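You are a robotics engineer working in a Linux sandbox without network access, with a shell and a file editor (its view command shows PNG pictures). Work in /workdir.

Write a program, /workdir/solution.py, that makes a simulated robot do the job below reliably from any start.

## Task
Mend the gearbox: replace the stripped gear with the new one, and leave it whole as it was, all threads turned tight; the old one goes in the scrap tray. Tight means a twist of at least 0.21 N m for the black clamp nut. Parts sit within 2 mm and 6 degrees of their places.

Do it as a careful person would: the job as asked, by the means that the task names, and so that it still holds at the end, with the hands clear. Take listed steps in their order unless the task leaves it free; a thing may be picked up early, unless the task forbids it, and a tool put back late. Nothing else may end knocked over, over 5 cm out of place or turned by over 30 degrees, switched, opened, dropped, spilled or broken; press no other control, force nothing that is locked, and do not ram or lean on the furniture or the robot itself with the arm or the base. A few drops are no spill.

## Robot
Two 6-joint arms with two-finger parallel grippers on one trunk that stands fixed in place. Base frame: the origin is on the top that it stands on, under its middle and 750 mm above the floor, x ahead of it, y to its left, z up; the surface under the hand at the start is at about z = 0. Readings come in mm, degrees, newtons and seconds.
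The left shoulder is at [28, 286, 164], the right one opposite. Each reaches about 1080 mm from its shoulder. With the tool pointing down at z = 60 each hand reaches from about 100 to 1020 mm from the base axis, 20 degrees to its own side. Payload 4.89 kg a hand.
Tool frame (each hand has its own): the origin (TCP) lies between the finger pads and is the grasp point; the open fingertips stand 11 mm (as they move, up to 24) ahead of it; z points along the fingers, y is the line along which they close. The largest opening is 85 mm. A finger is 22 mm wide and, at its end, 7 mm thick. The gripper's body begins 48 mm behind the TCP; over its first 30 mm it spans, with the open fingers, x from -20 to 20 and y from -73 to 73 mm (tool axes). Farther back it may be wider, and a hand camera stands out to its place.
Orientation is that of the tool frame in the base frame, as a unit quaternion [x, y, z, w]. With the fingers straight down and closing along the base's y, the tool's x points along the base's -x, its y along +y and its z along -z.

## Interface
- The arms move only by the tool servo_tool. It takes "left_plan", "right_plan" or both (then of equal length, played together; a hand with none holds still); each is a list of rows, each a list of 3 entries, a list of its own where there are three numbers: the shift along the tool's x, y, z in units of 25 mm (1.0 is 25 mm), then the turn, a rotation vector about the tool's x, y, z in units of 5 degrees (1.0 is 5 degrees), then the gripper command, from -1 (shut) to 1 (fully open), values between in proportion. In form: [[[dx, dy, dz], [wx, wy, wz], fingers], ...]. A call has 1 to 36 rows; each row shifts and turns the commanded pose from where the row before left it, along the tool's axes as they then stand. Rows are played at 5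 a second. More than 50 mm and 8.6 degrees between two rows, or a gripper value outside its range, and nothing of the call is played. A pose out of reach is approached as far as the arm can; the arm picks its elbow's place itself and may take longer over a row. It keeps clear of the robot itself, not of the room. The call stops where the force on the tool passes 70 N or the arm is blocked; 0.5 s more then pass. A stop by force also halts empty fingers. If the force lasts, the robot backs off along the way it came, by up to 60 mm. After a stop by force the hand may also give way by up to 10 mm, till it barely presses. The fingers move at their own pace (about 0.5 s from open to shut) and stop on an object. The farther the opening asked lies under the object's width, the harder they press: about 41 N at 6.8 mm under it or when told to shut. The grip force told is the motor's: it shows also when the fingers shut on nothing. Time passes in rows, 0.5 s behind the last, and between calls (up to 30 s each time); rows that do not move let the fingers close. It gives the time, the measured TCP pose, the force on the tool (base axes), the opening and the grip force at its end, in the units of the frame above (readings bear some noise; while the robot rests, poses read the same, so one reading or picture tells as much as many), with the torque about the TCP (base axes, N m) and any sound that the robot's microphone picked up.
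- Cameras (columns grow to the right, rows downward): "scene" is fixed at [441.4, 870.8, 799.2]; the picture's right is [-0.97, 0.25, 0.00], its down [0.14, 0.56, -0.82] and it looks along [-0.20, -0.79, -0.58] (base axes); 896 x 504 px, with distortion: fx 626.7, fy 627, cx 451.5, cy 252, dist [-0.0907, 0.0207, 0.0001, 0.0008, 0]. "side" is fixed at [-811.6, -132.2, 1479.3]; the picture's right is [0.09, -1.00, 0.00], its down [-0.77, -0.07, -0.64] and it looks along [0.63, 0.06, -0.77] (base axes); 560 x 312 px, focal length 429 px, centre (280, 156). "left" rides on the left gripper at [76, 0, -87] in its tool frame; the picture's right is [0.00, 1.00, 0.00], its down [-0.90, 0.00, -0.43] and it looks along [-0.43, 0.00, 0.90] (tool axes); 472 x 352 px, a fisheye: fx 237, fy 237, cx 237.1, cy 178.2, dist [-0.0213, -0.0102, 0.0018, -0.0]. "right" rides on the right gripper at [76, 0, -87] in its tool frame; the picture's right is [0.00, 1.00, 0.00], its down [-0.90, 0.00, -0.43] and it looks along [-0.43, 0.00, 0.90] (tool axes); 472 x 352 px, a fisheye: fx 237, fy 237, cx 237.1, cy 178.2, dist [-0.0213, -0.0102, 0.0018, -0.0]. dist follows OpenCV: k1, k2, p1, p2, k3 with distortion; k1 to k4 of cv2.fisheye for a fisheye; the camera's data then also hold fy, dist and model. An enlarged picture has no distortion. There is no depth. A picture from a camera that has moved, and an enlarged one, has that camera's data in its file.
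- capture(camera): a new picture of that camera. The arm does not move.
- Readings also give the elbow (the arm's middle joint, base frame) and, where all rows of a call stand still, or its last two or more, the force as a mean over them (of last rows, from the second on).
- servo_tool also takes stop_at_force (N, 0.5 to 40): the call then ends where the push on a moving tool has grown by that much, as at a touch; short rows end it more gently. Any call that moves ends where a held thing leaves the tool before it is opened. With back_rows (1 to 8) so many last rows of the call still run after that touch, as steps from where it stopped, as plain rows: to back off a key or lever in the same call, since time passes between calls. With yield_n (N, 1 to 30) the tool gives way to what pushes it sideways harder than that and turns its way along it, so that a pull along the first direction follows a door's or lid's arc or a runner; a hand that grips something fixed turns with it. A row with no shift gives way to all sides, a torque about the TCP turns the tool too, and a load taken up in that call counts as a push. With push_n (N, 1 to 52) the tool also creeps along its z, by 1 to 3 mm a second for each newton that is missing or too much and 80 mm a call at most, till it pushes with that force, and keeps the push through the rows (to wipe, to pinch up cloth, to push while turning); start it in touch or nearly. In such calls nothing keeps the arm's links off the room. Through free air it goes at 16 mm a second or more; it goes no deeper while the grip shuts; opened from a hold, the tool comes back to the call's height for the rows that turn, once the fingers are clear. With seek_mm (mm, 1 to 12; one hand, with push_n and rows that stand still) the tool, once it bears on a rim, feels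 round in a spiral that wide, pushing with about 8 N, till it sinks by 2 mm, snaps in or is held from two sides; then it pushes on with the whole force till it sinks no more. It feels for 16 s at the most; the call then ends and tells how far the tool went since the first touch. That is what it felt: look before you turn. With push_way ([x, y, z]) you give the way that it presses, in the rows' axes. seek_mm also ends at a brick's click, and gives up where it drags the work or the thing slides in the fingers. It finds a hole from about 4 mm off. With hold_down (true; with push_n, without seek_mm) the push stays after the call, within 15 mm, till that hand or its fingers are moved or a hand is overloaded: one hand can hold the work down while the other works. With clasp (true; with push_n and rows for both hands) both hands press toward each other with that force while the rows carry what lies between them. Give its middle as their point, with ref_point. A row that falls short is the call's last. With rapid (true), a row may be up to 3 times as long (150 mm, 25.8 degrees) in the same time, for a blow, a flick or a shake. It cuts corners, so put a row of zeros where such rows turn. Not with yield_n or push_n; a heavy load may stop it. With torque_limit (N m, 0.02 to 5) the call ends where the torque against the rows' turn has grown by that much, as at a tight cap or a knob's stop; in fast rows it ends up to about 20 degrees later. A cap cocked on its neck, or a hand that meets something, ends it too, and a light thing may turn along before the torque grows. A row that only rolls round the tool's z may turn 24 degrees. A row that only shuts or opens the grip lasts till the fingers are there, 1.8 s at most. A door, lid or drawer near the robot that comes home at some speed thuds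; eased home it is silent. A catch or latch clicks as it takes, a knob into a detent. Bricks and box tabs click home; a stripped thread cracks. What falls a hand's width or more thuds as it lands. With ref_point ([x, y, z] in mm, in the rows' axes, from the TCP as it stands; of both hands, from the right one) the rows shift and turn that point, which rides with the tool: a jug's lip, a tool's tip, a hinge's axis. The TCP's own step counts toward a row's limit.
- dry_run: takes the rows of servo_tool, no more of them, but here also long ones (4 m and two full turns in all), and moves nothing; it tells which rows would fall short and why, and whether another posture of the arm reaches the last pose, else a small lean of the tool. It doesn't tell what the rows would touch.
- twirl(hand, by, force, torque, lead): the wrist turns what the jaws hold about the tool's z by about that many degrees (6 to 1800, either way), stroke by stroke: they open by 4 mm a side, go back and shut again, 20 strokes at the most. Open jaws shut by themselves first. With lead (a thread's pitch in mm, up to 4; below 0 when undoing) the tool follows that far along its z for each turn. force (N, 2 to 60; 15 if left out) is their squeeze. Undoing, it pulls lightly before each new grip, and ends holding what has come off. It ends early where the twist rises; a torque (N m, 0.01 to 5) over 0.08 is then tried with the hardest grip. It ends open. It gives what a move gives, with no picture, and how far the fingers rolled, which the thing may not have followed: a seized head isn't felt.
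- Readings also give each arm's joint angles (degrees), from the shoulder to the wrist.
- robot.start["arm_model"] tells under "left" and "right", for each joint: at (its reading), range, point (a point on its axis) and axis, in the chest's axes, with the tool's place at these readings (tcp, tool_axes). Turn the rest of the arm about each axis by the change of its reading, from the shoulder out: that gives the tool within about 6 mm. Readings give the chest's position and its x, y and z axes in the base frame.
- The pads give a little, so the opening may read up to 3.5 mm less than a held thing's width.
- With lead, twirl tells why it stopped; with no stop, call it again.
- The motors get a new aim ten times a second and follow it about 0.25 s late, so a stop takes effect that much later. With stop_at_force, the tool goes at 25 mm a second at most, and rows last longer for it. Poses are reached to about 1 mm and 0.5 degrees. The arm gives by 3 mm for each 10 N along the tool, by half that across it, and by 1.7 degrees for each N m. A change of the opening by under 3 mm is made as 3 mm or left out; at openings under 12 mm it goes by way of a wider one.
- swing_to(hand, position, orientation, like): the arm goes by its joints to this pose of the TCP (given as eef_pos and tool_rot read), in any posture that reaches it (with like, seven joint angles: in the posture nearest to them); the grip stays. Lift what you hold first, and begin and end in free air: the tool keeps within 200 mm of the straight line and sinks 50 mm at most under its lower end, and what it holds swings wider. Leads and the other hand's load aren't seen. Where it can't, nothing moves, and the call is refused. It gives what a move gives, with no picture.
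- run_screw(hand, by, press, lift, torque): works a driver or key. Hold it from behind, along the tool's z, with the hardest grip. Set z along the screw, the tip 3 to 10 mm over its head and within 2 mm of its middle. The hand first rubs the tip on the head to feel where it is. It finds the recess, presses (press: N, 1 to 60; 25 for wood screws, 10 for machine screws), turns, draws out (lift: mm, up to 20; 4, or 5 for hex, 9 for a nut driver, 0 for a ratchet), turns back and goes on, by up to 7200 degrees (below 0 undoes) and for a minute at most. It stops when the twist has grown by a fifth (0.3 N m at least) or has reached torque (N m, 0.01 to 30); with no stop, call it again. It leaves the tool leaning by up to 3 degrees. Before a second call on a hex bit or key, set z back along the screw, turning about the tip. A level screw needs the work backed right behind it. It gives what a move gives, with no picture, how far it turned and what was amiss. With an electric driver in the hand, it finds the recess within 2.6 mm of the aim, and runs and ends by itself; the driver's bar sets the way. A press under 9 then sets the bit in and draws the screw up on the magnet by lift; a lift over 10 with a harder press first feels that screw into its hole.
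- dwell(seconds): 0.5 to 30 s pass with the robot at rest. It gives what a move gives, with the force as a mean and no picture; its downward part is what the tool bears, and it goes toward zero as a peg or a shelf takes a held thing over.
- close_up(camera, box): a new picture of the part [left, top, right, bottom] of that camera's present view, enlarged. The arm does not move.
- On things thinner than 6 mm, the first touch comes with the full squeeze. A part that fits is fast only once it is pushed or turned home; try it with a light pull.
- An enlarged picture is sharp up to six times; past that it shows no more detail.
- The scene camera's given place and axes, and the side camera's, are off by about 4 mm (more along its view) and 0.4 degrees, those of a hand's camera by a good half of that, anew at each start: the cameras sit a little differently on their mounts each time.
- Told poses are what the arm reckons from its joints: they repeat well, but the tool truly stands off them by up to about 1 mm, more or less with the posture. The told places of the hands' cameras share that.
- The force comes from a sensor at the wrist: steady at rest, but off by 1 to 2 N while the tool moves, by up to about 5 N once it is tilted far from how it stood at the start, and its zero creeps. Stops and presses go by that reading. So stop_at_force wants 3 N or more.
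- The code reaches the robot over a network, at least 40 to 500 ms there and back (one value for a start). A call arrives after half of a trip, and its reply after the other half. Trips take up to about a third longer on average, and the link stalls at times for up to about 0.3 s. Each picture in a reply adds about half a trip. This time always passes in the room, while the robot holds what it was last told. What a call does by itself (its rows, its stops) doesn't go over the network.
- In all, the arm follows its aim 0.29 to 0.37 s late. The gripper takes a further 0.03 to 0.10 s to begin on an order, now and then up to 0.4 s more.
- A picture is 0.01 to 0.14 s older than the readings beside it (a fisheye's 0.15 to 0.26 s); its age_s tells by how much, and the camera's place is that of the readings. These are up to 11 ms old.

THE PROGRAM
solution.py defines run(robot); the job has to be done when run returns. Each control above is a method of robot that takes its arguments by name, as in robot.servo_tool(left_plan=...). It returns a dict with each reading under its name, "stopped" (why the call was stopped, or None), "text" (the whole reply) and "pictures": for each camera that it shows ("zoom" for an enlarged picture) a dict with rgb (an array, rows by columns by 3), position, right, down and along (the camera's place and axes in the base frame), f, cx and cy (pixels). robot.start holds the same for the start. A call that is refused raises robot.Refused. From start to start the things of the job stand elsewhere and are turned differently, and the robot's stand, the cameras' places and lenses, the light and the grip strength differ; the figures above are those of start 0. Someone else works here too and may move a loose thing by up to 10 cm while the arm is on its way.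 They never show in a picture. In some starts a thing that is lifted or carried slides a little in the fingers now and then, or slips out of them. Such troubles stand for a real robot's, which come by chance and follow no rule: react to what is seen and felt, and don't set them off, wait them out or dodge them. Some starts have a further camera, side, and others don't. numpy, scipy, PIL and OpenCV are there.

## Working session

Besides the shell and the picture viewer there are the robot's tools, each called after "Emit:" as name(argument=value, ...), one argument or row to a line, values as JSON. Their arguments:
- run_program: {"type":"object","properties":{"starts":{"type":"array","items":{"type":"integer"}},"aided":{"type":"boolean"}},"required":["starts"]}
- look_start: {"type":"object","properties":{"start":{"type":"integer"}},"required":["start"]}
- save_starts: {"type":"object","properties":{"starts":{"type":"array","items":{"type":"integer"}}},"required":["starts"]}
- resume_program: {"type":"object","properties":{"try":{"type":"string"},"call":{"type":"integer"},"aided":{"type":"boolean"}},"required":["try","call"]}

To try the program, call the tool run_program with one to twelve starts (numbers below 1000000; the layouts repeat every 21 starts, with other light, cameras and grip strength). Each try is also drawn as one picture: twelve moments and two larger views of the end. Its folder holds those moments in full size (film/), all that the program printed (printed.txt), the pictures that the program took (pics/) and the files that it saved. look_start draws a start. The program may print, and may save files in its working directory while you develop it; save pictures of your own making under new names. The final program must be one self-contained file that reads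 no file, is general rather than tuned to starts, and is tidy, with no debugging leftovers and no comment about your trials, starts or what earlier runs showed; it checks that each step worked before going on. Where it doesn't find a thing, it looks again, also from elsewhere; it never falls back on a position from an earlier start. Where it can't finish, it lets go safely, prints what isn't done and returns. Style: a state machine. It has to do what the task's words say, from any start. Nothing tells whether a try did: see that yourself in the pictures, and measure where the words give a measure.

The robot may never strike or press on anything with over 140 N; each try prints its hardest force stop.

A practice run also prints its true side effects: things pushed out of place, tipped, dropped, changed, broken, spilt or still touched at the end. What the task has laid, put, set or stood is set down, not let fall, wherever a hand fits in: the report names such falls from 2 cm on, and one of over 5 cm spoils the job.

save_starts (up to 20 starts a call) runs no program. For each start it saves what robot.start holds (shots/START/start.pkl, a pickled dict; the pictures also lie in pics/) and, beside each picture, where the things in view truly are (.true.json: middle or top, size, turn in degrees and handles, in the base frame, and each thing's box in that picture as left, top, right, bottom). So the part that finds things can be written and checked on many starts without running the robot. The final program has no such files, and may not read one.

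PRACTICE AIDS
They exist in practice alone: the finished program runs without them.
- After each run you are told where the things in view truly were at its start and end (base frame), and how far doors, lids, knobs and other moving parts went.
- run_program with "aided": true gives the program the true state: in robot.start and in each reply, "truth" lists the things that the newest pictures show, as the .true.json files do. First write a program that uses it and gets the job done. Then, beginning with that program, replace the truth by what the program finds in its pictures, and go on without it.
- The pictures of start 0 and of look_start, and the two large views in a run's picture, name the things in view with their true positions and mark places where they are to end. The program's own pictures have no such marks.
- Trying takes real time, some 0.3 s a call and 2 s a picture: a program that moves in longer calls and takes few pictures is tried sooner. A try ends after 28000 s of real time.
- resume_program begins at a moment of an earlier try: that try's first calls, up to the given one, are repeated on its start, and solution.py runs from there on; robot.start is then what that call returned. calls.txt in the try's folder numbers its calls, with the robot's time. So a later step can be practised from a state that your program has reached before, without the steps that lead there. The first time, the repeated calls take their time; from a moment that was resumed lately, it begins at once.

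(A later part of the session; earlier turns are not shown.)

Emit:
run_program(
  starts=[16,17,18,19,20,33,22,24,25,26,27,28],
  aided=true,
)

```text
start 16: the program ran to its end; ended at 383 s after 243 calls; force stops 0; side effects: none; picture: runs/016_start16/film.png
truly, at the start (base frame, mm): gearbox case middle [198.0, 55.0, 45.0], turned -69.0 degrees; brass pinion middle [178.0, 107.0, 59.0], turned -69.0 degrees; new gear middle [215.0, 321.0, 14.0], turned -68.0 degrees; orange output gear middle [210.0, 25.0, 82.0], turned -69.0 degrees; clear gearbox cover middle [198.0, 55.0, 84.0], turned -69.0 degrees; black clamp nut middle [192.0, 70.0, 93.0], turned -69.0 degrees; stripped gear middle [192.0, 70.0, 64.0], turned -69.0 degrees; gears scrap top [226.0, -281.0, 4.0], turned -96.0 degrees; gearbox leaflet middle [469.0, -62.0, 133.0], turned -78.0 degrees; blue t-shirt middle [311.0, 572.0, 28.0], its own corners (two of the hem, then the upper outer ends) [[252.0, 520.0, 2.0], [290.0, 608.0, 1.0], [369.0, 508.0, 1.0], [327.0, 525.0, 37.0]], the middle of its top edge [335.0, 535.0, 29.0], 22% lying open; spares tray middle [219.0, 323.0, 21.0], turned -68.0 degrees
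truly, at the end (base frame, mm): gearbox case middle [198.0, 55.0, 45.0], turned -69.0 degrees; brass pinion middle [178.0, 108.0, 59.0], turned -69.0 degrees; new gear middle [238.0, 278.0, 19.0], turned -96.0 degrees; orange output gear middle [260.0, -116.0, 17.0], turned 105.0 degrees; clear gearbox cover middle [124.0, -23.0, 12.0], turned -65.0 degrees; black clamp nut middle [274.0, -142.0, 13.0], turned -149.0 degrees; stripped gear middle [176.0, 44.0, 70.0], turned -73.0 degrees; gears scrap top [226.0, -281.0, 4.0], turned -96.0 degrees; spares tray middle [219.0, 323.0, 21.0], turned -68.0 degrees; gearbox leaflet middle [469.0, -62.0, 133.0], turned -78.0 degrees; blue t-shirt middle [311.0, 572.0, 28.0], its own corners (two of the hem, then the upper outer ends) [[252.0, 520.0, 2.0], [290.0, 608.0, 1.0], [369.0, 508.0, 1.0], [327.0, 525.0, 37.0]], the middle of its top edge [335.0, 535.0, 29.0], 22% lying open
set_down: the clamp nut slipped out of the fingers
set_down: the cover slipped out of the fingers
set_down: the output gear slipped out of the fingers
set_down: the stripped gear slipped out of the fingers
set_down: the new gear slipped out of the fingers

start 17: the program ran to its end; ended at 243 s after 151 calls; force stops 0; side effects: gears cover is still touched; picture: runs/016_start17/film.png
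truly, at the start (base frame, mm): gearbox case middle [475.0, 190.0, 45.0], turned 79.0 degrees; brass pinion middle [465.0, 135.0, 59.0], turned 79.0 degrees; new gear middle [388.0, -149.0, 14.0], turned 88.0 degrees; orange output gear middle [481.0, 221.0, 82.0], turned 79.0 degrees; clear gearbox cover middle [475.0, 190.0, 84.0], turned 79.0 degrees; black clamp nut middle [472.0, 174.0, 93.0], turned 79.0 degrees; stripped gear middle [472.0, 174.0, 64.0], turned 79.0 degrees; gears scrap top [393.0, 407.0, 4.0], turned 62.0 degrees; scrap tray middle [393.0, 407.0, 26.0], turned 62.0 degrees; spares tray middle [384.0, -148.0, 21.0], turned 88.0 degrees; gearbox leaflet middle [181.0, 19.0, 133.0], turned 87.0 degrees; red plug middle [350.0, 648.0, 10.0], turned 0.0 degrees; red plug middle [306.0, 648.0, 10.0], turned 0.0 degrees; green plug middle [268.0, 647.0, 11.0], turned 0.0 degrees; blue plug middle [388.0, 649.0, 9.0], turned 0.0 degrees; blue plug middle [432.0, 649.0, 9.0], turned 0.0 degrees
truly, at the end (base frame, mm): gearbox case middle [475.0, 190.0, 45.0], turned 79.0 degrees; brass pinion middle [464.0, 135.0, 59.0], turned 79.0 degrees; new gear middle [388.0, -149.0, 14.0], turned 88.0 degrees; orange output gear middle [481.0, 221.0, 82.0], turned 79.0 degrees; clear gearbox cover middle [475.0, 190.0, 84.0], turned 79.0 degrees; black clamp nut middle [563.0, 103.0, 13.0], turned 109.0 degrees; stripped gear middle [472.0, 174.0, 64.0], turned 79.0 degrees; gears scrap top [393.0, 407.0, 4.0], turned 62.0 degrees; scrap tray middle [393.0, 407.0, 26.0], turned 62.0 degrees; gearbox leaflet middle [185.0, 20.0, 133.0], turned 86.0 degrees; spares tray middle [384.0, -148.0, 21.0], turned 88.0 degrees; white plug middle [470.0, 646.0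, 10.0], turned 0.0 degrees; white plug middle [514.0, 646.0, 10.0], turned 0.0 degrees; blue plug middle [432.0, 649.0, 9.0], turned 0.0 degrees; yellow plug middle [552.0, 647.0, 11.0], turned 0.0 degrees; blue plug middle [388.0, 649.0, 9.0], turned 0.0 degrees
set_down: the clamp nut slipped out of the fingers
lift: the cover slipped out of the fingers
approach: the left arm was stopped on its way
take: the fingers met something above the output gear
take: the fingers met something above the output gear
take: the fingers met something above the output gear

start 18: the program ran to its end; ended at 305 s after 172 calls; force stops 0; side effects: none; picture: runs/016_start18/film.png
truly, at the start (base frame, mm): gearbox case middle [174.0, 8.0, 45.0], turned -84.0 degrees; brass pinion middle [169.0, 64.0, 59.0], turned -84.0 degrees; new gear middle [237.0, 217.0, 14.0], turned -67.0 degrees; orange output gear middle [177.0, -24.0, 82.0], turned -84.0 degrees; clear gearbox cover middle [174.0, 8.0, 84.0], turned -84.0 degrees; black clamp nut middle [173.0, 24.0, 93.0], turned -84.0 degrees; stripped gear middle [173.0, 24.0, 64.0], turned -84.0 degrees; gears scrap top [235.0, -299.0, 4.0], turned -84.0 degrees; gearbox leaflet middle [482.0, 61.0, 133.0], turned -79.0 degrees; scrap tray middle [235.0, -299.0, 26.0], turned -84.0 degrees; spares tray middle [241.0, 219.0, 21.0], turned -67.0 degrees
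truly, at the end (base frame, mm): gearbox case middle [174.0, 9.0, 45.0], turned -84.0 degrees; brass pinion middle [168.0, 65.0, 59.0], turned -84.0 degrees; new gear middle [236.0, 214.0, 14.0], turned -68.0 degrees; orange output gear middle [177.0, -23.0, 82.0], turned -84.0 degrees; clear gearbox cover middle [173.0, 9.0, 84.0], turned -84.0 degrees; black clamp nut middle [203.0, 2.0, 93.0], turned -41.0 degrees; stripped gear middle [172.0, 25.0, 64.0], turned -84.0 degrees; gears scrap top [235.0, -299.0, 4.0], turned -84.0 degrees; spares tray middle [241.0, 219.0, 21.0], turned -67.0 degrees; gearbox leaflet middle [482.0, 61.0, 133.0], turned -79.0 degrees
set_down: the clamp nut slipped out of the fingers
set_down: the new gear slipped out of the fingers

start 19: the program ran to its end; ended at 227 s after 130 calls; force stops 0; side effects: none; picture: runs/016_start19/film.png
truly, at the start (base frame, mm): gearbox case middle [197.0, 3.0, 45.0], turned -107.0 degrees; brass pinion middle [213.0, 57.0, 59.0], turned -107.0 degrees; new gear middle [206.0, 229.0, 14.0], turned -107.0 degrees; orange output gear middle [188.0, -27.0, 82.0], turned -107.0 degrees; clear gearbox cover middle [197.0, 3.0, 84.0], turned -107.0 degrees; black clamp nut middle [202.0, 18.0, 93.0], turned -107.0 degrees; stripped gear middle [202.0, 18.0, 64.0], turned -107.0 degrees; gears scrap top [222.0, -291.0, 4.0], turned -87.0 degrees; gearbox leaflet middle [472.0, 109.0, 133.0], turned -93.0 degrees; scrap tray middle [222.0, -291.0, 26.0], turned -87.0 degrees; green plug middle [376.0, -547.0, 11.0], turned -180.0 degrees; green plug middle [332.0, -547.0, 11.0], turned 180.0 degrees
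truly, at the end (base frame, mm): gearbox case middle [197.0, 3.0, 45.0], turned -107.0 degrees; brass pinion middle [213.0, 57.0, 59.0], turned -107.0 degrees; new gear middle [206.0, 230.0, 14.0], turned -107.0 degrees; orange output gear middle [187.0, -28.0, 82.0], turned -107.0 degrees; clear gearbox cover middle [197.0, 3.0, 84.0], turned -107.0 degrees; black clamp nut middle [201.0, 18.0, 99.0], turned -24.0 degrees; stripped gear middle [201.0, 18.0, 64.0], turned -107.0 degrees; gears scrap top [222.0, -291.0, 4.0], turned -87.0 degrees; spares tray middle [209.0, 227.0, 21.0], turned -107.0 degrees; gearbox leaflet middle [472.0, 109.0, 133.0], turned -93.0 degrees; blue t-shirt middle [311.0, 572.0, 28.0], its own corners (two of the hem, then the upper outer ends) [[252.0, 520.0, 2.0], [290.0, 608.0, 1.0], [369.0, 508.0, 1.0], [327.0, 525.0, 37.0]], the middle of its top edge [335.0, 535.0, 29.0], 22% lying open
set_down: the clamp nut slipped out of the fingers
lift: the new gear slipped out of the fingers

start 20: the program ran to its end; ended at 295 s after 156 calls; force stops 0; side effects: none; picture: runs/016_start20/film.png
truly, at the start (base frame, mm): gearbox case middle [251.0, 20.0, 45.0], turned -98.0 degrees; brass pinion middle [258.0, 76.0, 59.0], turned -98.0 degrees; new gear middle [214.0, 240.0, 14.0], turned -70.0 degrees; orange output gear middle [246.0, -11.0, 82.0], turned -98.0 degrees; clear gearbox cover middle [251.0, 20.0, 84.0], turned -98.0 degrees; black clamp nut middle [253.0, 36.0, 93.0], turned -98.0 degrees; stripped gear middle [253.0, 36.0, 64.0], turned -98.0 degrees; gears scrap top [208.0, -291.0, 4.0], turned -73.0 degrees; gearbox leaflet middle [437.0, 66.0, 133.0], turned -87.0 degrees; spares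 tray middle [218.0, 242.0, 21.0], turned -70.0 degrees
truly, at the end (base frame, mm): gearbox case middle [250.0, 20.0, 45.0], turned -98.0 degrees; brass pinion middle [258.0, 75.0, 59.0], turned -98.0 degrees; new gear middle [213.0, 240.0, 14.0], turned -70.0 degrees; orange output gear middle [246.0, -12.0, 82.0], turned -98.0 degrees; clear gearbox cover middle [250.0, 20.0, 84.0], turned -98.0 degrees; black clamp nut middle [252.0, 36.0, 99.0], turned 67.0 degrees; stripped gear middle [252.0, 36.0, 64.0], turned -98.0 degrees; gears scrap top [208.0, -291.0, 4.0], turned -73.0 degrees; spares tray middle [218.0, 242.0, 21.0], turned -70.0 degrees; gearbox leaflet middle [437.0, 66.0, 133.0], turned -87.0 degrees; blue t-shirt middle [311.0, 572.0, 28.0], its own corners (two of the hem, then the upper outer ends) [[252.0, 520.0, 2.0], [290.0, 608.0, 1.0], [369.0, 508.0, 1.0], [327.0, 525.0, 37.0]], the middle of its top edge [335.0, 535.0, 29.0], 22% lying open
set_down: the clamp nut slipped out of the fingers
set_down: the new gear slipped out of the fingers

start 33: the program ran to its end; ended at 358 s after 243 calls; force stops 0; side effects: gears cover is still touched; picture: runs/016_start33/film.png
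truly, at the start (base frame, mm): gearbox case middle [214.0, 450.0, 45.0], turned 97.0 degrees; brass pinion middle [221.0, 395.0, 59.0], turned 97.0 degrees; new gear middle [93.0, 162.0, 14.0], turned 84.0 degrees; orange output gear middle [210.0, 482.0, 82.0], turned 97.0 degrees; clear gearbox cover middle [214.0, 450.0, 84.0], turned 97.0 degrees; black clamp nut middle [216.0, 435.0, 93.0], turned 97.0 degrees; stripped gear middle [216.0, 435.0, 64.0], turned 97.0 degrees; gears scrap top [88.0, 740.0, 4.0], turned 112.0 degrees
truly, at the end (base frame, mm): gearbox case middle [214.0, 449.0, 45.0], turned 97.0 degrees; brass pinion middle [221.0, 394.0, 59.0], turned 97.0 degrees; new gear middle [93.0, 161.0, 14.0], turned 84.0 degrees; orange output gear middle [210.0, 481.0, 82.0], turned 98.0 degrees; clear gearbox cover middle [209.0, 447.0, 100.0], turned 95.0 degrees; black clamp nut middle [148.0, 314.0, 15.0], turned -110.0 degrees; stripped gear middle [216.0, 434.0, 64.0], turned 97.0 degrees; gears scrap top [88.0, 740.0, 4.0], turned 112.0 degrees; scrap tray middle [88.0, 740.0, 26.0], turned 112.0 degrees; spares tray middle [89.0, 162.0, 21.0], turned 84.0 degrees; gearbox leaflet middle [-156.0, 511.0, 133.0], turned 94.0 degrees
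set_down: the clamp nut slipped out of the fingers
approach: the right arm has no free way
set_down: the cover slipped out of the fingers
approach: the right arm has no free way
take: the fingers met something above the output gear
take: the fingers met something above the output gear

start 22: the program ran to its end; ended at 288 s after 130 calls; force stops 0; side effects: none; picture: runs/016_start22/film.png
truly, at the start (base frame, mm): gearbox case middle [199.0, 56.0, 45.0], turned -116.0 degrees; brass pinion middle [224.0, 106.0, 59.0], turned -116.0 degrees; new gear middle [206.0, 311.0, 14.0], turned -89.0 degrees; orange output gear middle [185.0, 27.0, 82.0], turned -116.0 degrees; clear gearbox cover middle [199.0, 56.0, 84.0], turned -116.0 degrees; black clamp nut middle [206.0, 70.0, 93.0], turned -116.0 degrees; stripped gear middle [206.0, 70.0, 64.0], turned -116.0 degrees; gears scrap top [230.0, -295.0, 4.0], turned -64.0 degrees; gearbox leaflet middle [435.0, 66.0, 133.0], turned -91.0 degrees; blue t-shirt middle [311.0, 572.0, 28.0], its own corners (two of the hem, then the upper outer ends) [[252.0, 520.0, 2.0], [290.0, 608.0, 1.0], [369.0, 508.0, 1.0], [327.0, 525.0, 37.0]], the middle of its top edge [335.0, 535.0, 29.0], 22% lying open; spares tray middle [210.0, 311.0, 21.0], turned -89.0 degrees
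truly, at the end (base frame, mm): gearbox case middle [199.0, 55.0, 45.0], turned -116.0 degrees; brass pinion middle [223.0, 105.0, 59.0], turned -116.0 degrees; new gear middle [208.0, 313.0, 14.0], turned -89.0 degrees; orange output gear middle [184.0, 26.0, 82.0], turned -116.0 degrees; clear gearbox cover middle [199.0, 55.0, 84.0], turned -116.0 degrees; black clamp nut middle [206.0, 69.0, 99.0], turned -20.0 degrees; stripped gear middle [206.0, 69.0, 64.0], turned -116.0 degrees; gears scrap top [230.0, -295.0, 4.0], turned -64.0 degrees; spares tray middle [210.0, 311.0, 21.0], turned -89.0 degrees; blue t-shirt middle [311.0, 572.0, 28.0], its own corners (two of the hem, then the upper outer ends) [[252.0, 520.0, 2.0], [290.0, 608.0, 1.0], [369.0, 508.0, 1.0], [327.0, 525.0, 37.0]], the middle of its top edge [335.0, 535.0, 29.0], 22% lying open; gearbox leaflet middle [435.0, 66.0, 133.0], turned -91.0 degrees
set_down: the clamp nut slipped out of the fingers
lift: the new gear slipped out of the fingers

start 24: the program ran to its end; ended at 286 s after 182 calls; force stops 0; side effects: none; picture: runs/016_start24/film.png
truly, at the start (base frame, mm): gearbox case middle [153.0, -75.0, 45.0], turned -86.0 degrees; brass pinion middle [149.0, -19.0, 59.0], turned -86.0 degrees; new gear middle [205.0, 223.0, 14.0], turned -124.0 degrees; orange output gear middle [156.0, -107.0, 82.0], turned -86.0 degrees; clear gearbox cover middle [153.0, -75.0, 84.0], turned -86.0 degrees; black clamp nut middle [152.0, -59.0, 93.0], turned -86.0 degrees; stripped gear middle [152.0, -59.0, 64.0], turned -86.0 degrees; gears scrap top [198.0, -375.0, 4.0], turned -96.0 degrees; gearbox leaflet middle [468.0, -100.0, 133.0], turned -77.0 degrees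; green plug middle [376.0, -646.0, 11.0], turned -180.0 degrees; green plug middle [332.0, -646.0, 11.0], turned 180.0 degrees; red plug middle [294.0, -648.0, 10.0], turned -180.0 degrees; red plug middle [250.0, -648.0, 10.0], turned -180.0 degrees; scrap tray middle [198.0, -375.0, 26.0], turned -96.0 degrees; green lead middle [354.0, -748.0, 7.0]; blue plug middle [212.0, -648.0, 9.0], turned -180.0 degrees
truly, at the end (base frame, mm): gearbox case middle [153.0, -74.0, 45.0], turned -86.0 degrees; brass pinion middle [148.0, -18.0, 59.0], turned -86.0 degrees; new gear middle [210.0, 208.0, 14.0], turned -134.0 degrees; orange output gear middle [155.0, -106.0, 82.0], turned -86.0 degrees; clear gearbox cover middle [153.0, -74.0, 84.0], turned -86.0 degrees; black clamp nut middle [151.0, -58.0, 99.0], turned 40.0 degrees; stripped gear middle [151.0, -58.0, 64.0], turned -86.0 degrees; gears scrap top [198.0, -375.0, 4.0], turned -96.0 degrees; spares tray middle [209.0, 221.0, 21.0], turned -124.0 degrees; blue t-shirt middle [310.0, 472.0, 28.0], its own corners (two of the hem, then the upper outer ends) [[252.0, 420.0, 2.0], [289.0, 508.0, 1.0], [369.0, 408.0, 1.0], [327.0, 425.0, 37.0]], the middle of its top edge [335.0, 435.0, 29.0], 22% lying open
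set_down: the clamp nut slipped out of the fingers
set_down: the new gear slipped out of the fingers

start 25: the program ran to its end; ended at 286 s after 165 calls; force stops 0; side effects: none; picture: runs/016_start25/film.png
truly, at the start (base frame, mm): gearbox case middle [178.0, 22.0, 45.0], turned -39.0 degrees; brass pinion middle [135.0, 57.0, 59.0], turned -39.0 degrees; new gear middle [294.0, 294.0, 14.0], turned -85.0 degrees; orange output gear middle [203.0, 2.0, 82.0], turned -39.0 degrees; clear gearbox cover middle [178.0, 22.0, 84.0], turned -39.0 degrees; black clamp nut middle [166.0, 32.0, 93.0], turned -39.0 degrees; stripped gear middle [166.0, 32.0, 64.0], turned -39.0 degrees; gears scrap top [242.0, -329.0, 4.0], turned -65.0 degrees; gearbox leaflet middle [463.0, -37.0, 133.0], turned -89.0 degrees; spares tray middle [298.0, 294.0, 21.0], turned -85.0 degrees
truly, at the end (base frame, mm): gearbox case middle [178.0, 23.0, 45.0], turned -39.0 degrees; brass pinion middle [134.0, 58.0, 59.0], turned -39.0 degrees; new gear middle [294.0, 293.0, 14.0], turned -86.0 degrees; orange output gear middle [203.0, 3.0, 82.0], turned -39.0 degrees; clear gearbox cover middle [178.0, 23.0, 84.0], turned -39.0 degrees; black clamp nut middle [165.0, 33.0, 99.0], turned 32.0 degrees; stripped gear middle [165.0, 33.0, 64.0], turned -39.0 degrees; gears scrap top [242.0, -329.0, 4.0], turned -65.0 degrees; spares tray middle [298.0, 294.0, 21.0], turned -85.0 degrees; gearbox leaflet middle [463.0, -37.0, 133.0], turned -89.0 degrees; blue t-shirt middle [311.0, 572.0, 28.0], its own corners (two of the hem, then the upper outer ends) [[252.0, 520.0, 2.0], [290.0, 608.0, 1.0], [369.0, 508.0, 1.0], [327.0, 525.0, 37.0]], the middle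 of its top edge [335.0, 535.0, 29.0], 22% lying open
set_down: the clamp nut slipped out of the fingers
set_down: the new gear slipped out of the fingers

start 26: the program ran to its end; ended at 251 s after 147 calls; force stops 0; side effects: none; picture: runs/016_start26/film.png
truly, at the start (base frame, mm): gearbox case middle [193.0, -38.0, 45.0], turned -108.0 degrees; brass pinion middle [210.0, 15.0, 59.0], turned -108.0 degrees; new gear middle [217.0, 178.0, 14.0], turned -89.0 degrees; orange output gear middle [183.0, -69.0, 82.0], turned -108.0 degrees; clear gearbox cover middle [193.0, -38.0, 84.0], turned -108.0 degrees; black clamp nut middle [198.0, -23.0, 93.0], turned -108.0 degrees; stripped gear middle [198.0, -23.0, 64.0], turned -108.0 degrees; gears scrap top [212.0, -426.0, 4.0], turned -77.0 degrees; gearbox leaflet middle [445.0, -160.0, 133.0], turned -91.0 degrees; green plug middle [376.0, -647.0, 11.0], turned -180.0 degrees; green plug middle [332.0, -647.0, 11.0], turned 180.0 degrees
truly, at the end (base frame, mm): gearbox case middle [193.0, -38.0, 45.0], turned -108.0 degrees; brass pinion middle [210.0, 15.0, 59.0], turned -108.0 degrees; new gear middle [216.0, 178.0, 14.0], turned -89.0 degrees; orange output gear middle [183.0, -68.0, 82.0], turned -108.0 degrees; clear gearbox cover middle [193.0, -38.0, 84.0], turned -108.0 degrees; black clamp nut middle [197.0, -23.0, 99.0], turned -101.0 degrees; stripped gear middle [197.0, -23.0, 64.0], turned -108.0 degrees; gears scrap top [212.0, -426.0, 4.0], turned -77.0 degrees; spares tray middle [221.0, 178.0, 21.0], turned -89.0 degrees; blue t-shirt middle [311.0, 472.0, 28.0], its own corners (two of the hem, then the upper outer ends) [[252.0, 420.0, 2.0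], [290.0, 508.0, 1.0], [369.0, 408.0, 1.0], [327.0, 425.0, 37.0]], the middle of its top edge [335.0, 435.0, 29.0], 22% lying open
set_down: the clamp nut slipped out of the fingers
set_down: the new gear slipped out of the fingers

start 27: the program ran to its end; ended at 333 s after 168 calls; force stops 0; side effects: none; picture: runs/016_start27/film.png
truly, at the start (base frame, mm): gearbox case middle [153.0, 11.0, 45.0], turned -59.0 degrees; brass pinion middle [124.0, 59.0, 59.0], turned -59.0 degrees; new gear middle [241.0, 251.0, 14.0], turned -94.0 degrees; orange output gear middle [170.0, -16.0, 82.0], turned -59.0 degrees; clear gearbox cover middle [153.0, 11.0, 84.0], turned -59.0 degrees; black clamp nut middle [145.0, 25.0, 93.0], turned -59.0 degrees; stripped gear middle [145.0, 25.0, 64.0], turned -59.0 degrees; gears scrap top [216.0, -292.0, 4.0], turned -70.0 degrees; gearbox leaflet middle [452.0, -87.0, 133.0], turned -88.0 degrees; spares tray middle [245.0, 251.0, 21.0], turned -94.0 degrees
truly, at the end (base frame, mm): gearbox case middle [153.0, 12.0, 45.0], turned -58.0 degrees; brass pinion middle [123.0, 60.0, 59.0], turned -59.0 degrees; new gear middle [239.0, 251.0, 14.0], turned -94.0 degrees; orange output gear middle [169.0, -15.0, 82.0], turned -59.0 degrees; clear gearbox cover middle [153.0, 12.0, 84.0], turned -58.0 degrees; black clamp nut middle [144.0, 26.0, 99.0], turned -8.0 degrees; stripped gear middle [144.0, 26.0, 64.0], turned -59.0 degrees; gears scrap top [216.0, -292.0, 4.0], turned -70.0 degrees; spares tray middle [245.0, 251.0, 21.0], turned -94.0 degrees; blue t-shirt middle [311.0, 572.0, 28.0], its own corners (two of the hem, then the upper outer ends) [[252.0, 520.0, 2.0], [290.0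, 608.0, 1.0], [369.0, 508.0, 1.0], [327.0, 525.0, 37.0]], the middle of its top edge [335.0, 535.0, 29.0], 22% lying open
set_down: the clamp nut slipped out of the fingers
lift: the new gear slipped out of the fingers

start 28: the program ran to its end; ended at 295 s after 168 calls; force stops 0; side effects: none; picture: runs/016_start28/film.png
truly, at the start (base frame, mm): gearbox case middle [188.0, -148.0, 45.0], turned -47.0 degrees; new gear middle [216.0, 191.0, 14.0], turned -106.0 degrees; orange output gear middle [210.0, -171.0, 82.0], turned -47.0 degrees; clear gearbox cover middle [188.0, -148.0, 84.0], turned -47.0 degrees; black clamp nut middle [177.0, -137.0, 93.0], turned -47.0 degrees; stripped gear middle [177.0, -137.0, 64.0], turned -47.0 degrees; gears scrap top [210.0, -351.0, 4.0], turned -78.0 degrees; green plug middle [376.0, -597.0, 11.0], turned -180.0 degrees; gearbox leaflet middle [470.0, -79.0, 133.0], turned -104.0 degrees; green plug middle [332.0, -597.0, 11.0], turned 180.0 degrees; green lead middle [354.0, -699.0, 7.0]; red plug middle [294.0, -598.0, 10.0], turned 180.0 degrees; red lead middle [272.0, -699.0, 7.0]; red plug middle [250.0, -598.0, 10.0], turned -180.0 degrees; blue plug middle [212.0, -599.0, 9.0], turned -180.0 degrees; leads tray middle [190.0, -675.0, 21.0], turned -180.0 degrees
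truly, at the end (base frame, mm): gearbox case middle [187.0, -149.0, 45.0], turned -46.0 degrees; brass pinion middle [148.0, -108.0, 59.0], turned -46.0 degrees; new gear middle [216.0, 190.0, 14.0], turned -105.0 degrees; orange output gear middle [209.0, -172.0, 82.0], turned -46.0 degrees; clear gearbox cover middle [186.0, -149.0, 84.0], turned -46.0 degrees; black clamp nut middle [175.0, -137.0, 99.0], turned 49.0 degrees; stripped gear middle [175.0, -137.0, 64.0], turned -46.0 degrees; gears scrap top [210.0, -351.0, 4.0], turned -78.0 degrees; spares tray middle [220.0, 190.0, 21.0], turned -106.0 degrees; gearbox leaflet middle [470.0, -79.0, 133.0], turned -104.0 degrees; blue t-shirt middle [311.0, 522.0, 28.0], its own corners (two of the hem, then the upper outer ends) [[252.0, 470.0, 2.0], [290.0, 558.0, 1.0], [369.0, 458.0, 1.0], [327.0, 475.0, 37.0]], the middle of its top edge [335.0, 485.0, 29.0], 22% lying open
set_down: the clamp nut slipped out of the fingers
set_down: the new gear slipped out of the fingers
```

```bash
cd /workdir && ls && wc -l src/*.py && cat build.sh
```

```text
__pycache__
build.sh
dbg.pkl
debug.py
dev.py
e1.py
e2.py
e3.py
e4.py
e5.py
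e6.py
e7.py
e8.py
fit0.py
fit1.py
idx.py
inject.py
kin0.py
lib0.py
mock.py
mont.py
mount2.pkl
overviews
pics
room_show.py
runs
shots
solution.py
src
st.sh
start0
sv.py
sv2.py
t1.py
t10.py
t11.py
t12.py
t13.py
t14.py
t2.py
t3.py
t3b.py
t4.py
t5.py
t6.py
t7.py
t8.py
t9.py
tq.py
truth.py
v
x1.py
x2.py
x3.py
   80 src/a_geometry.py
   82 src/b_view.py
  185 src/c_edges.py
  172 src/d_things.py
   69 src/e_arm.py
  143 src/f_hand.py
  141 src/g_plan.py
  212 src/h_eyes.py
  363 src/i_job.py
 1447 total
#!/bin/bash
cd /workdir; if [ "$1" = final ]; then cat src/*.py > solution.py; else cat src/*.py debug.py > solution.py; fi; python3 -m py_compile solution.py && wc -l solution.py
```

```bash
cd /workdir && cat src/a_*.py src/b_*.py src/c_*.py
```

```text
"""Mends the gearbox: takes it apart, swaps the stripped gear for the new one and builds it up again.

Lengths are in mm and angles in degrees. Poses are 4 x 4 matrices in the base frame unless their name says
otherwise; a part's own frame has its origin where its axis meets its underside.
"""
import itertools
from dataclasses import dataclass, field

import cv2
import numpy as np
from scipy import fft, ndimage
from scipy.spatial.transform import Rotation

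UP = np.array([0.0, 0.0, 1.0])


# ---------------------------------------------------------------------------------------------- geometry

def shift(x=0.0, y=0.0, z=0.0):
    pose = np.eye(4)
    pose[:3, 3] = x, y, z
    return pose


def turn(x=0.0, y=0.0, z=0.0):
    pose = np.eye(4)
    pose[:3, :3] = cv2.Rodrigues(np.radians(np.array([x, y, z], float)))[0]
    return pose


def upright(point, yaw=0.0):
    return shift(*point) @ turn(z=yaw)


def inverse(pose):
    return np.linalg.inv(pose)


def carried(pose, points):
    return np.asarray(points, float) @ pose[:3, :3].T + pose[:3, 3]


def turn_of(pose):
    return Rotation.from_matrix(pose[:3, :3]).as_rotvec(degrees=True)


def bearing(vector):
    return float(np.degrees(np.arctan2(vector[1], vector[0])))


def heading(angle):
    angle = np.radians(angle)
    return np.stack([np.cos(angle), np.sin(angle), np.zeros_like(angle)], -1)


def yaw_of(pose):
    return bearing(pose[:3, 0])


def tilt_of(pose):
    return float(np.degrees(np.arccos(np.clip(pose[2, 2], -1, 1))))


def wrap(angle, period=360.0):
    return (angle + period / 2) % period - period / 2


def length(vector):
    return np.linalg.norm(vector, axis=-1)


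def unit(vector):
    return vector / np.maximum(length(vector), 1e-9)[..., None]


def apart(a, b):
    """The level distance between two poses."""
    return float(length(a[:2, 3] - b[:2, 3]))


# ---------------------------------------------------------------------------------------------- pictures

def fingertip(opening):
    """How far the fingertips stand ahead of the TCP at this opening."""
    return float(np.interp(opening, [0, 28, 36, 50, 68, 85], [24.0, 23.7, 22.8, 20.7, 16.8, 11.0]))


class View:
    """A hand camera's picture, with the poses of the camera and of its hand."""

    def __init__(self, data, mount_error, tool, opening):
        self.data = data
        self.rgb = data["rgb"]
        self.told = shift(*data["position"])
        axes = np.column_stack([data["right"], data["down"], data["along"]])
        self.told[:3, :3] = Rotation.from_matrix(axes).as_matrix()
        self.pose = self.told @ mount_error
        self.tool, self.opening = tool, opening
        self.screens = []
        self.tone = cv2.GaussianBlur(np.log(self.rgb.astype(np.float32) + 25), (0, 0), 0.8)

    @property
    def eye(self):
        return self.pose[:3, 3]

    def pixels(self, local):
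        """Where points, given in the camera's frame, lie in the picture."""
        flat, depth = local[..., :2], local[..., 2:]
        if self.data.get("model") == "fisheye":
            off_axis = np.maximum(length(flat), 1e-9)[..., None]
            angle = np.minimum(np.arctan2(off_axis, depth), 1.5)
            flat = flat / off_axis * angle * np.polyval([*self.data["dist"][::-1], 1], angle ** 2)
        else:
            flat = flat / np.maximum(depth, 1.0)
        focal = [self.data["f"], self.data.get("fy", self.data["f"])]
        return flat * focal + [self.data["cx"] - 0.5, self.data["cy"] - 0.5]

    def project(self, points):
        return self.pixels(carried(inverse(self.pose), points))

    def scale(self, point):
        """Pixels to the millimetre at this point."""
        return self.data["f"] / length(np.asarray(point) - self.eye)

    def sees(self, points):
        """Which points lie in the picture, hidden neither by the gripper nor by a disc listed in screens."""
        local = carried(inverse(self.pose), points)
        spot = self.pixels(local)
        seen = ((spot > 3) & (spot < np.array(self.rgb.shape[1::-1]) - 4)).all(-1)
        seen &= local[..., 2] > 0.53 * length(local)
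        to_tool = inverse(self.tool)
        tip = fingertip(self.opening)
        for x, reach, thickness in ((11, tip + 1, 11), (0, tip + 1, 11), (-11, tip + 1, 11), (8, tip - 22, 30),
                                    (-8, tip - 22, 30), (18, tip - 38, 50), (-18, tip - 38, 50)):
            before, hit = self._crossing(to_tool, points, 0, x)
            side = np.abs(hit[..., 1]) - self.opening / 2
            finger = (side > -1) & (side < thickness) & (hit[..., 2] < reach)
            seen &= ~(before & (finger | (hit[..., 2] < -42)))
        for pose, radius in self.screens:
            before, hit = self._crossing(inverse(pose), points, 2, 0)
            seen &= ~(before & (length(hit) < radius))
        return seen

    def _crossing(self, to_frame, points, axis, level):
        """Where the rays to points cross a coordinate plane of a frame, and whether they do so on their way."""
        eye = carried(to_frame, self.eye)
        ray = carried(to_frame, points) - eye
        share = (level - eye[axis]) / np.where(np.abs(ray[..., axis]) < 1e-6, 1e-6, ray[..., axis])
        return (share > 0) & (share < 0.997), eye + ray * share[..., None]

    def sample(self, image, points):
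        spot = self.project(points).astype(np.float32)
        return cv2.remap(image, spot[..., 0], spot[..., 1], cv2.INTER_LINEAR, borderMode=cv2.BORDER_REPLICATE)


def grid(centre, half, step):
    """A level grid of points that reaches half (one length, or one each for x and y) from its centre."""
    counts = np.round(np.broadcast_to(half, 2) / step)
    x, y = np.meshgrid(*(np.arange(-count, count + 1) * step for count in counts), indexing="ij")
    return np.dstack([x, y, np.zeros_like(x)]) + centre


# ---------------------------------------------------------------------------------------------- outlines
# An outline is an array of edge points: x, y, z, the level outward normal, and 1 for the lower edge of a wall,
# which shows only from the side that the wall faces.

BACKLASH, DEDENDUM = 0.15, 2.7


def edges(points, normals):
    return np.column_stack([points, normals, np.zeros(len(points))])


def lower(outline):
    return outline + np.eye(7)[6]


def circle(radius, z, x=0.0):
    normals = heading(np.linspace(0, 360, int(24 + 2.5 * radius), endpoint=False))
    return edges(normals * radius + [x, 0, z], normals)


def teeth(count, z):
    """The face of an involute gear of module 2, whose pitch radius equals its count; a tooth points along x."""
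    def involute(radius):
        pressure = np.arccos(np.minimum(1, count * np.cos(np.radians(20)) / radius))
        return np.tan(pressure) - pressure

    def flank(radius, side):
        half = (np.pi / 2 - BACKLASH) / count + involute(count) - involute(radius)
        return radius * heading(side * np.degrees(half))

    gap = heading(180 / count)
    points, normals = [(count + 1.6) * heading(0), (count - DEDENDUM) * gap], [heading(0), gap]
    for radius, side in itertools.product(count + np.array([-1.6, -0.3, 0.9]), (1, -1)):
        points.append(flank(radius, side))
        normals.append(side * np.cross(UP, unit(flank(radius + 0.05, side) - points[-1])))
    tooth = edges(np.array(points) + z * UP, normals)
    return np.vstack([placed(turn(z=360 * k / count), tooth) for k in range(count)])


def rectangle(long, wide, z, x=0.0, corner=12.0, spacing=3.0):
    """The straight sides of a rectangle with round corners."""
    sides = []
    for angle, reach, span in ((0, long, wide), (90, wide, long), (180, long, wide), (270, wide, long)):
        along = np.arange(corner - span / 2, span / 2 - corner + 0.1, spacing)
        side = np.array([[reach / 2, y, z, 1, 0, 0, 0] for y in along])
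        sides.append(placed(upright([x, 0, 0], angle), side))
    return np.vstack(sides)


def placed(pose, outline):
    return np.hstack([carried(pose, outline[:, :3]), outline[:, 3:6] @ pose[:3, :3].T, outline[:, 6:]])


def nudge(step):
    return shift(*step[:3]) @ turn(*step[3:])


def facing(view, outline):
    return (outline[:, 6] == 0) | ((unit(view.eye - outline[:, :3]) * outline[:, 3:6]).sum(1) > 0.05)


def edge_frames(view, outline):
    """Where an outline's points lie in a picture, and the directions across its edge there."""
    spots = view.project(outline[:, :3])
    along = unit(view.project(outline[:, :3] + 0.2 * np.cross(UP, outline[:, 3:6])) - spots)
    return spots, along[:, ::-1] * [1, -1]


def find_edges(view, spots, across, reach):
    """For each spot the offset in pixels of the likeliest edge within reach, and that edge's strength."""
    steps = np.arange(-np.ceil(reach) - 1.5, np.ceil(reach) + 1.6, 0.5)
    line = (spots[:, None] + steps[None, :, None] * across[:, None]).astype(np.float32)
    profile = sum(cv2.remap(view.tone, *np.moveaxis(line + np.float32(k * across[:, None, ::-1] * [1, -1]), -1, 0),
                            cv2.INTER_CUBIC, borderMode=cv2.BORDER_REPLICATE) for k in (-1, 0, 1)) / 3
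    slope = length(profile[:, 2:] - profile[:, :-2])
    before, here, after, steps = slope[:, :-2], slope[:, 1:-1], slope[:, 2:], steps[2:-2]
    merit = np.sqrt(here) * ((here >= before) & (here > after)) * np.exp(-(steps / reach) ** 2)
    pick = np.arange(len(spots)), merit.argmax(1)
    bend = np.minimum(before[pick] - 2 * here[pick] + after[pick], -1e-6)
    offset = steps[pick[1]] + np.clip(0.25 * (before[pick] - after[pick]) / bend, -0.25, 0.25)
    return offset, here[pick] * (merit[pick] > 0)


def match(view, outline, pose, reach):
    """Pairs the visible points of a part's outline with edges: gives points, edge spots, directions, weights."""
    outline = outline[view.sees(carried(pose, outline[:, :3])) & facing(view, placed(pose, outline))]
    if len(outline) < 6:
        return None
    spots, across = edge_frames(view, placed(pose, outline))
    scale = view.scale(carried(pose, outline[:, :3].mean(0)))
    offset, strength = find_edges(view, spots, across, max(2.0, reach * scale))
    weight = strength ** 2 / (strength ** 2 + 0.035 ** 2)
    return outline[:, :3], spots + across * offset[:, None], across, weight, scale


def agreement(view, outline, pose):
    """The share of an outline's visible points that lie on an edge, and how many are visible."""
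    paired = match(view, outline, pose, 0.6)
    if paired is None:
        return 0.0, 0
    points, found, across, weight, scale = paired
    miss = np.abs(((view.project(carried(pose, points)) - found) * across).sum(1))
    return float(np.mean(weight * (miss < max(0.6, 0.25 * scale)))), len(points)


def fit(views, outline, pose, leeway, reaches=(1.5, 0.8, 0.5, 0.4), mount_leeway=None):
    """Moves a pose until the outline lies on the views' edges.

    leeway tells how far each of the pose's six values may be off, in its own frame. With mount_leeway the
    error of the camera's mount is fitted too, and given as well.
    """
    spread = np.array([*leeway, *(mount_leeway or [0] * 6)], float)
    free = np.flatnonzero(spread)
    step = np.zeros(12)
    cameras = [view.pose for view in views]

    def misses(step, pairs):
        part, mount = pose @ nudge(step[:6]), nudge(step[6:])
        return np.concatenate([((view.pixels(carried(inverse(camera @ mount) @ part, points)) - found) * across).sum(1)
                               for view, camera, (points, found, across, _, _) in pairs])

    for reach in reaches:
        pairs = [(view, camera, match(view, outline, pose @ nudge(step[:6]), reach))
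                 for view, camera in zip(views, cameras)]
        pairs = [pair for pair in pairs if pair[2]]
        if not pairs:
            break
        trust = np.concatenate([pair[2][3] for pair in pairs])
        slack = np.concatenate([np.full(len(pair[2][3]), max(0.5, 0.35 * reach * pair[2][4])) for pair in pairs])
        miss = misses(step, pairs)
        slopes = np.column_stack([(misses(step + 0.01 * np.eye(12)[k], pairs) - miss) / 0.01 for k in free])
        change = np.zeros(len(free))
        for _ in range(6):
            weighted = slopes.T * trust / (slack ** 2 + (miss + slopes @ change) ** 2) / 3
            change = -np.linalg.solve(weighted @ slopes + np.diag(spread[free] ** -2),
                                      weighted @ miss + step[free] / spread[free] ** 2)
        step[free] += change
        for view, camera in zip(views, cameras):
            view.pose = camera @ nudge(step[6:])
    fitted = pose @ nudge(step[:6])
    return (fitted, nudge(step[6:])) if mount_leeway else fitted


def edge_field(views, points, step):
    """The views' edges on a level grid, as complex numbers: the size tells how clear, the angle twice which way."""
    total, count = 0, 0
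    for view in views:
        cell = step * view.scale(points.mean((0, 1)))
        tone = view.sample(cv2.GaussianBlur(view.tone, (0, 0), max(0.3, 0.5 * cell)), points)
        tone = cv2.GaussianBlur(tone, (0, 0), 0.7)
        slope = (cv2.Sobel(tone, -1, 0, 1) + 1j * cv2.Sobel(tone, -1, 1, 0)) / 8
        strongest = cv2.dilate((np.abs(slope) ** 2).sum(2), np.ones((3, 3)))
        seen = cv2.resize(view.sees(points[::4, ::4]).astype(np.float32), points.shape[1::-1])
        total, count = total + seen * (slope ** 2).sum(2) / (strongest + 0.025 ** 2), count + seen
    return total / np.maximum(count, min(len(views), 1.5))


def search(views, outline, guess, half, step, yaws, most=1):
    """Slides and turns an outline about a guessed pose; gives the best fitting places as (score, pose)."""
    turned = [placed(turn(z=yaw) @ shift(*-guess[:3, 3]) @ guess, outline) for yaw in yaws]
    turned = [shape[facing(views[0], placed(shift(*guess[:3, 3]), shape))] for shape in turned]
    margin = int(length(turned[0][:, :2]).max() / step) + 2
    points = grid(guess[:3, 3], np.add(half, margin * step), step)
    size = [fft.next_fast_len(n) for n in points.shape[:2]]
    layer = 2 * step
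    levels = np.unique(np.round(np.vstack(turned)[:, 2] / layer))
    fields = [fft.fft2(edge_field(views, points + level * layer * UP, step), size) for level in levels]
    inside = np.s_[margin:points.shape[0] - margin, margin:points.shape[1] - margin]
    best, best_yaw = np.full(points[inside].shape[:2], -1.0), np.zeros(points[inside].shape[:2])
    for yaw, shape in zip(yaws, turned):
        spectrum = 0
        for level, level_field in zip(levels, fields):
            part = shape[np.round(shape[:, 2] / layer) == level]
            stamp = np.zeros(size, np.complex64)
            np.add.at(stamp, tuple(np.round(part[:, :2].T / step).astype(int)), (part[:, 3] + 1j * part[:, 4]) ** 2)
            spectrum = spectrum + level_field * fft.fft2(stamp).conj()
        score = fft.ifft2(spectrum).real[inside] / len(shape)
        best_yaw[score > best] = yaw
        best = np.maximum(best, score)
    peaks = np.argwhere(best == ndimage.maximum_filter(best, margin))
    peaks = sorted(map(tuple, peaks), key=lambda peak: -best[peak])[:most]
    return [(best[peak], upright(points[inside][peak], best_yaw[peak]) @ shift(*-guess[:3, 3]) @ guess)
            for peak in peaks]
```

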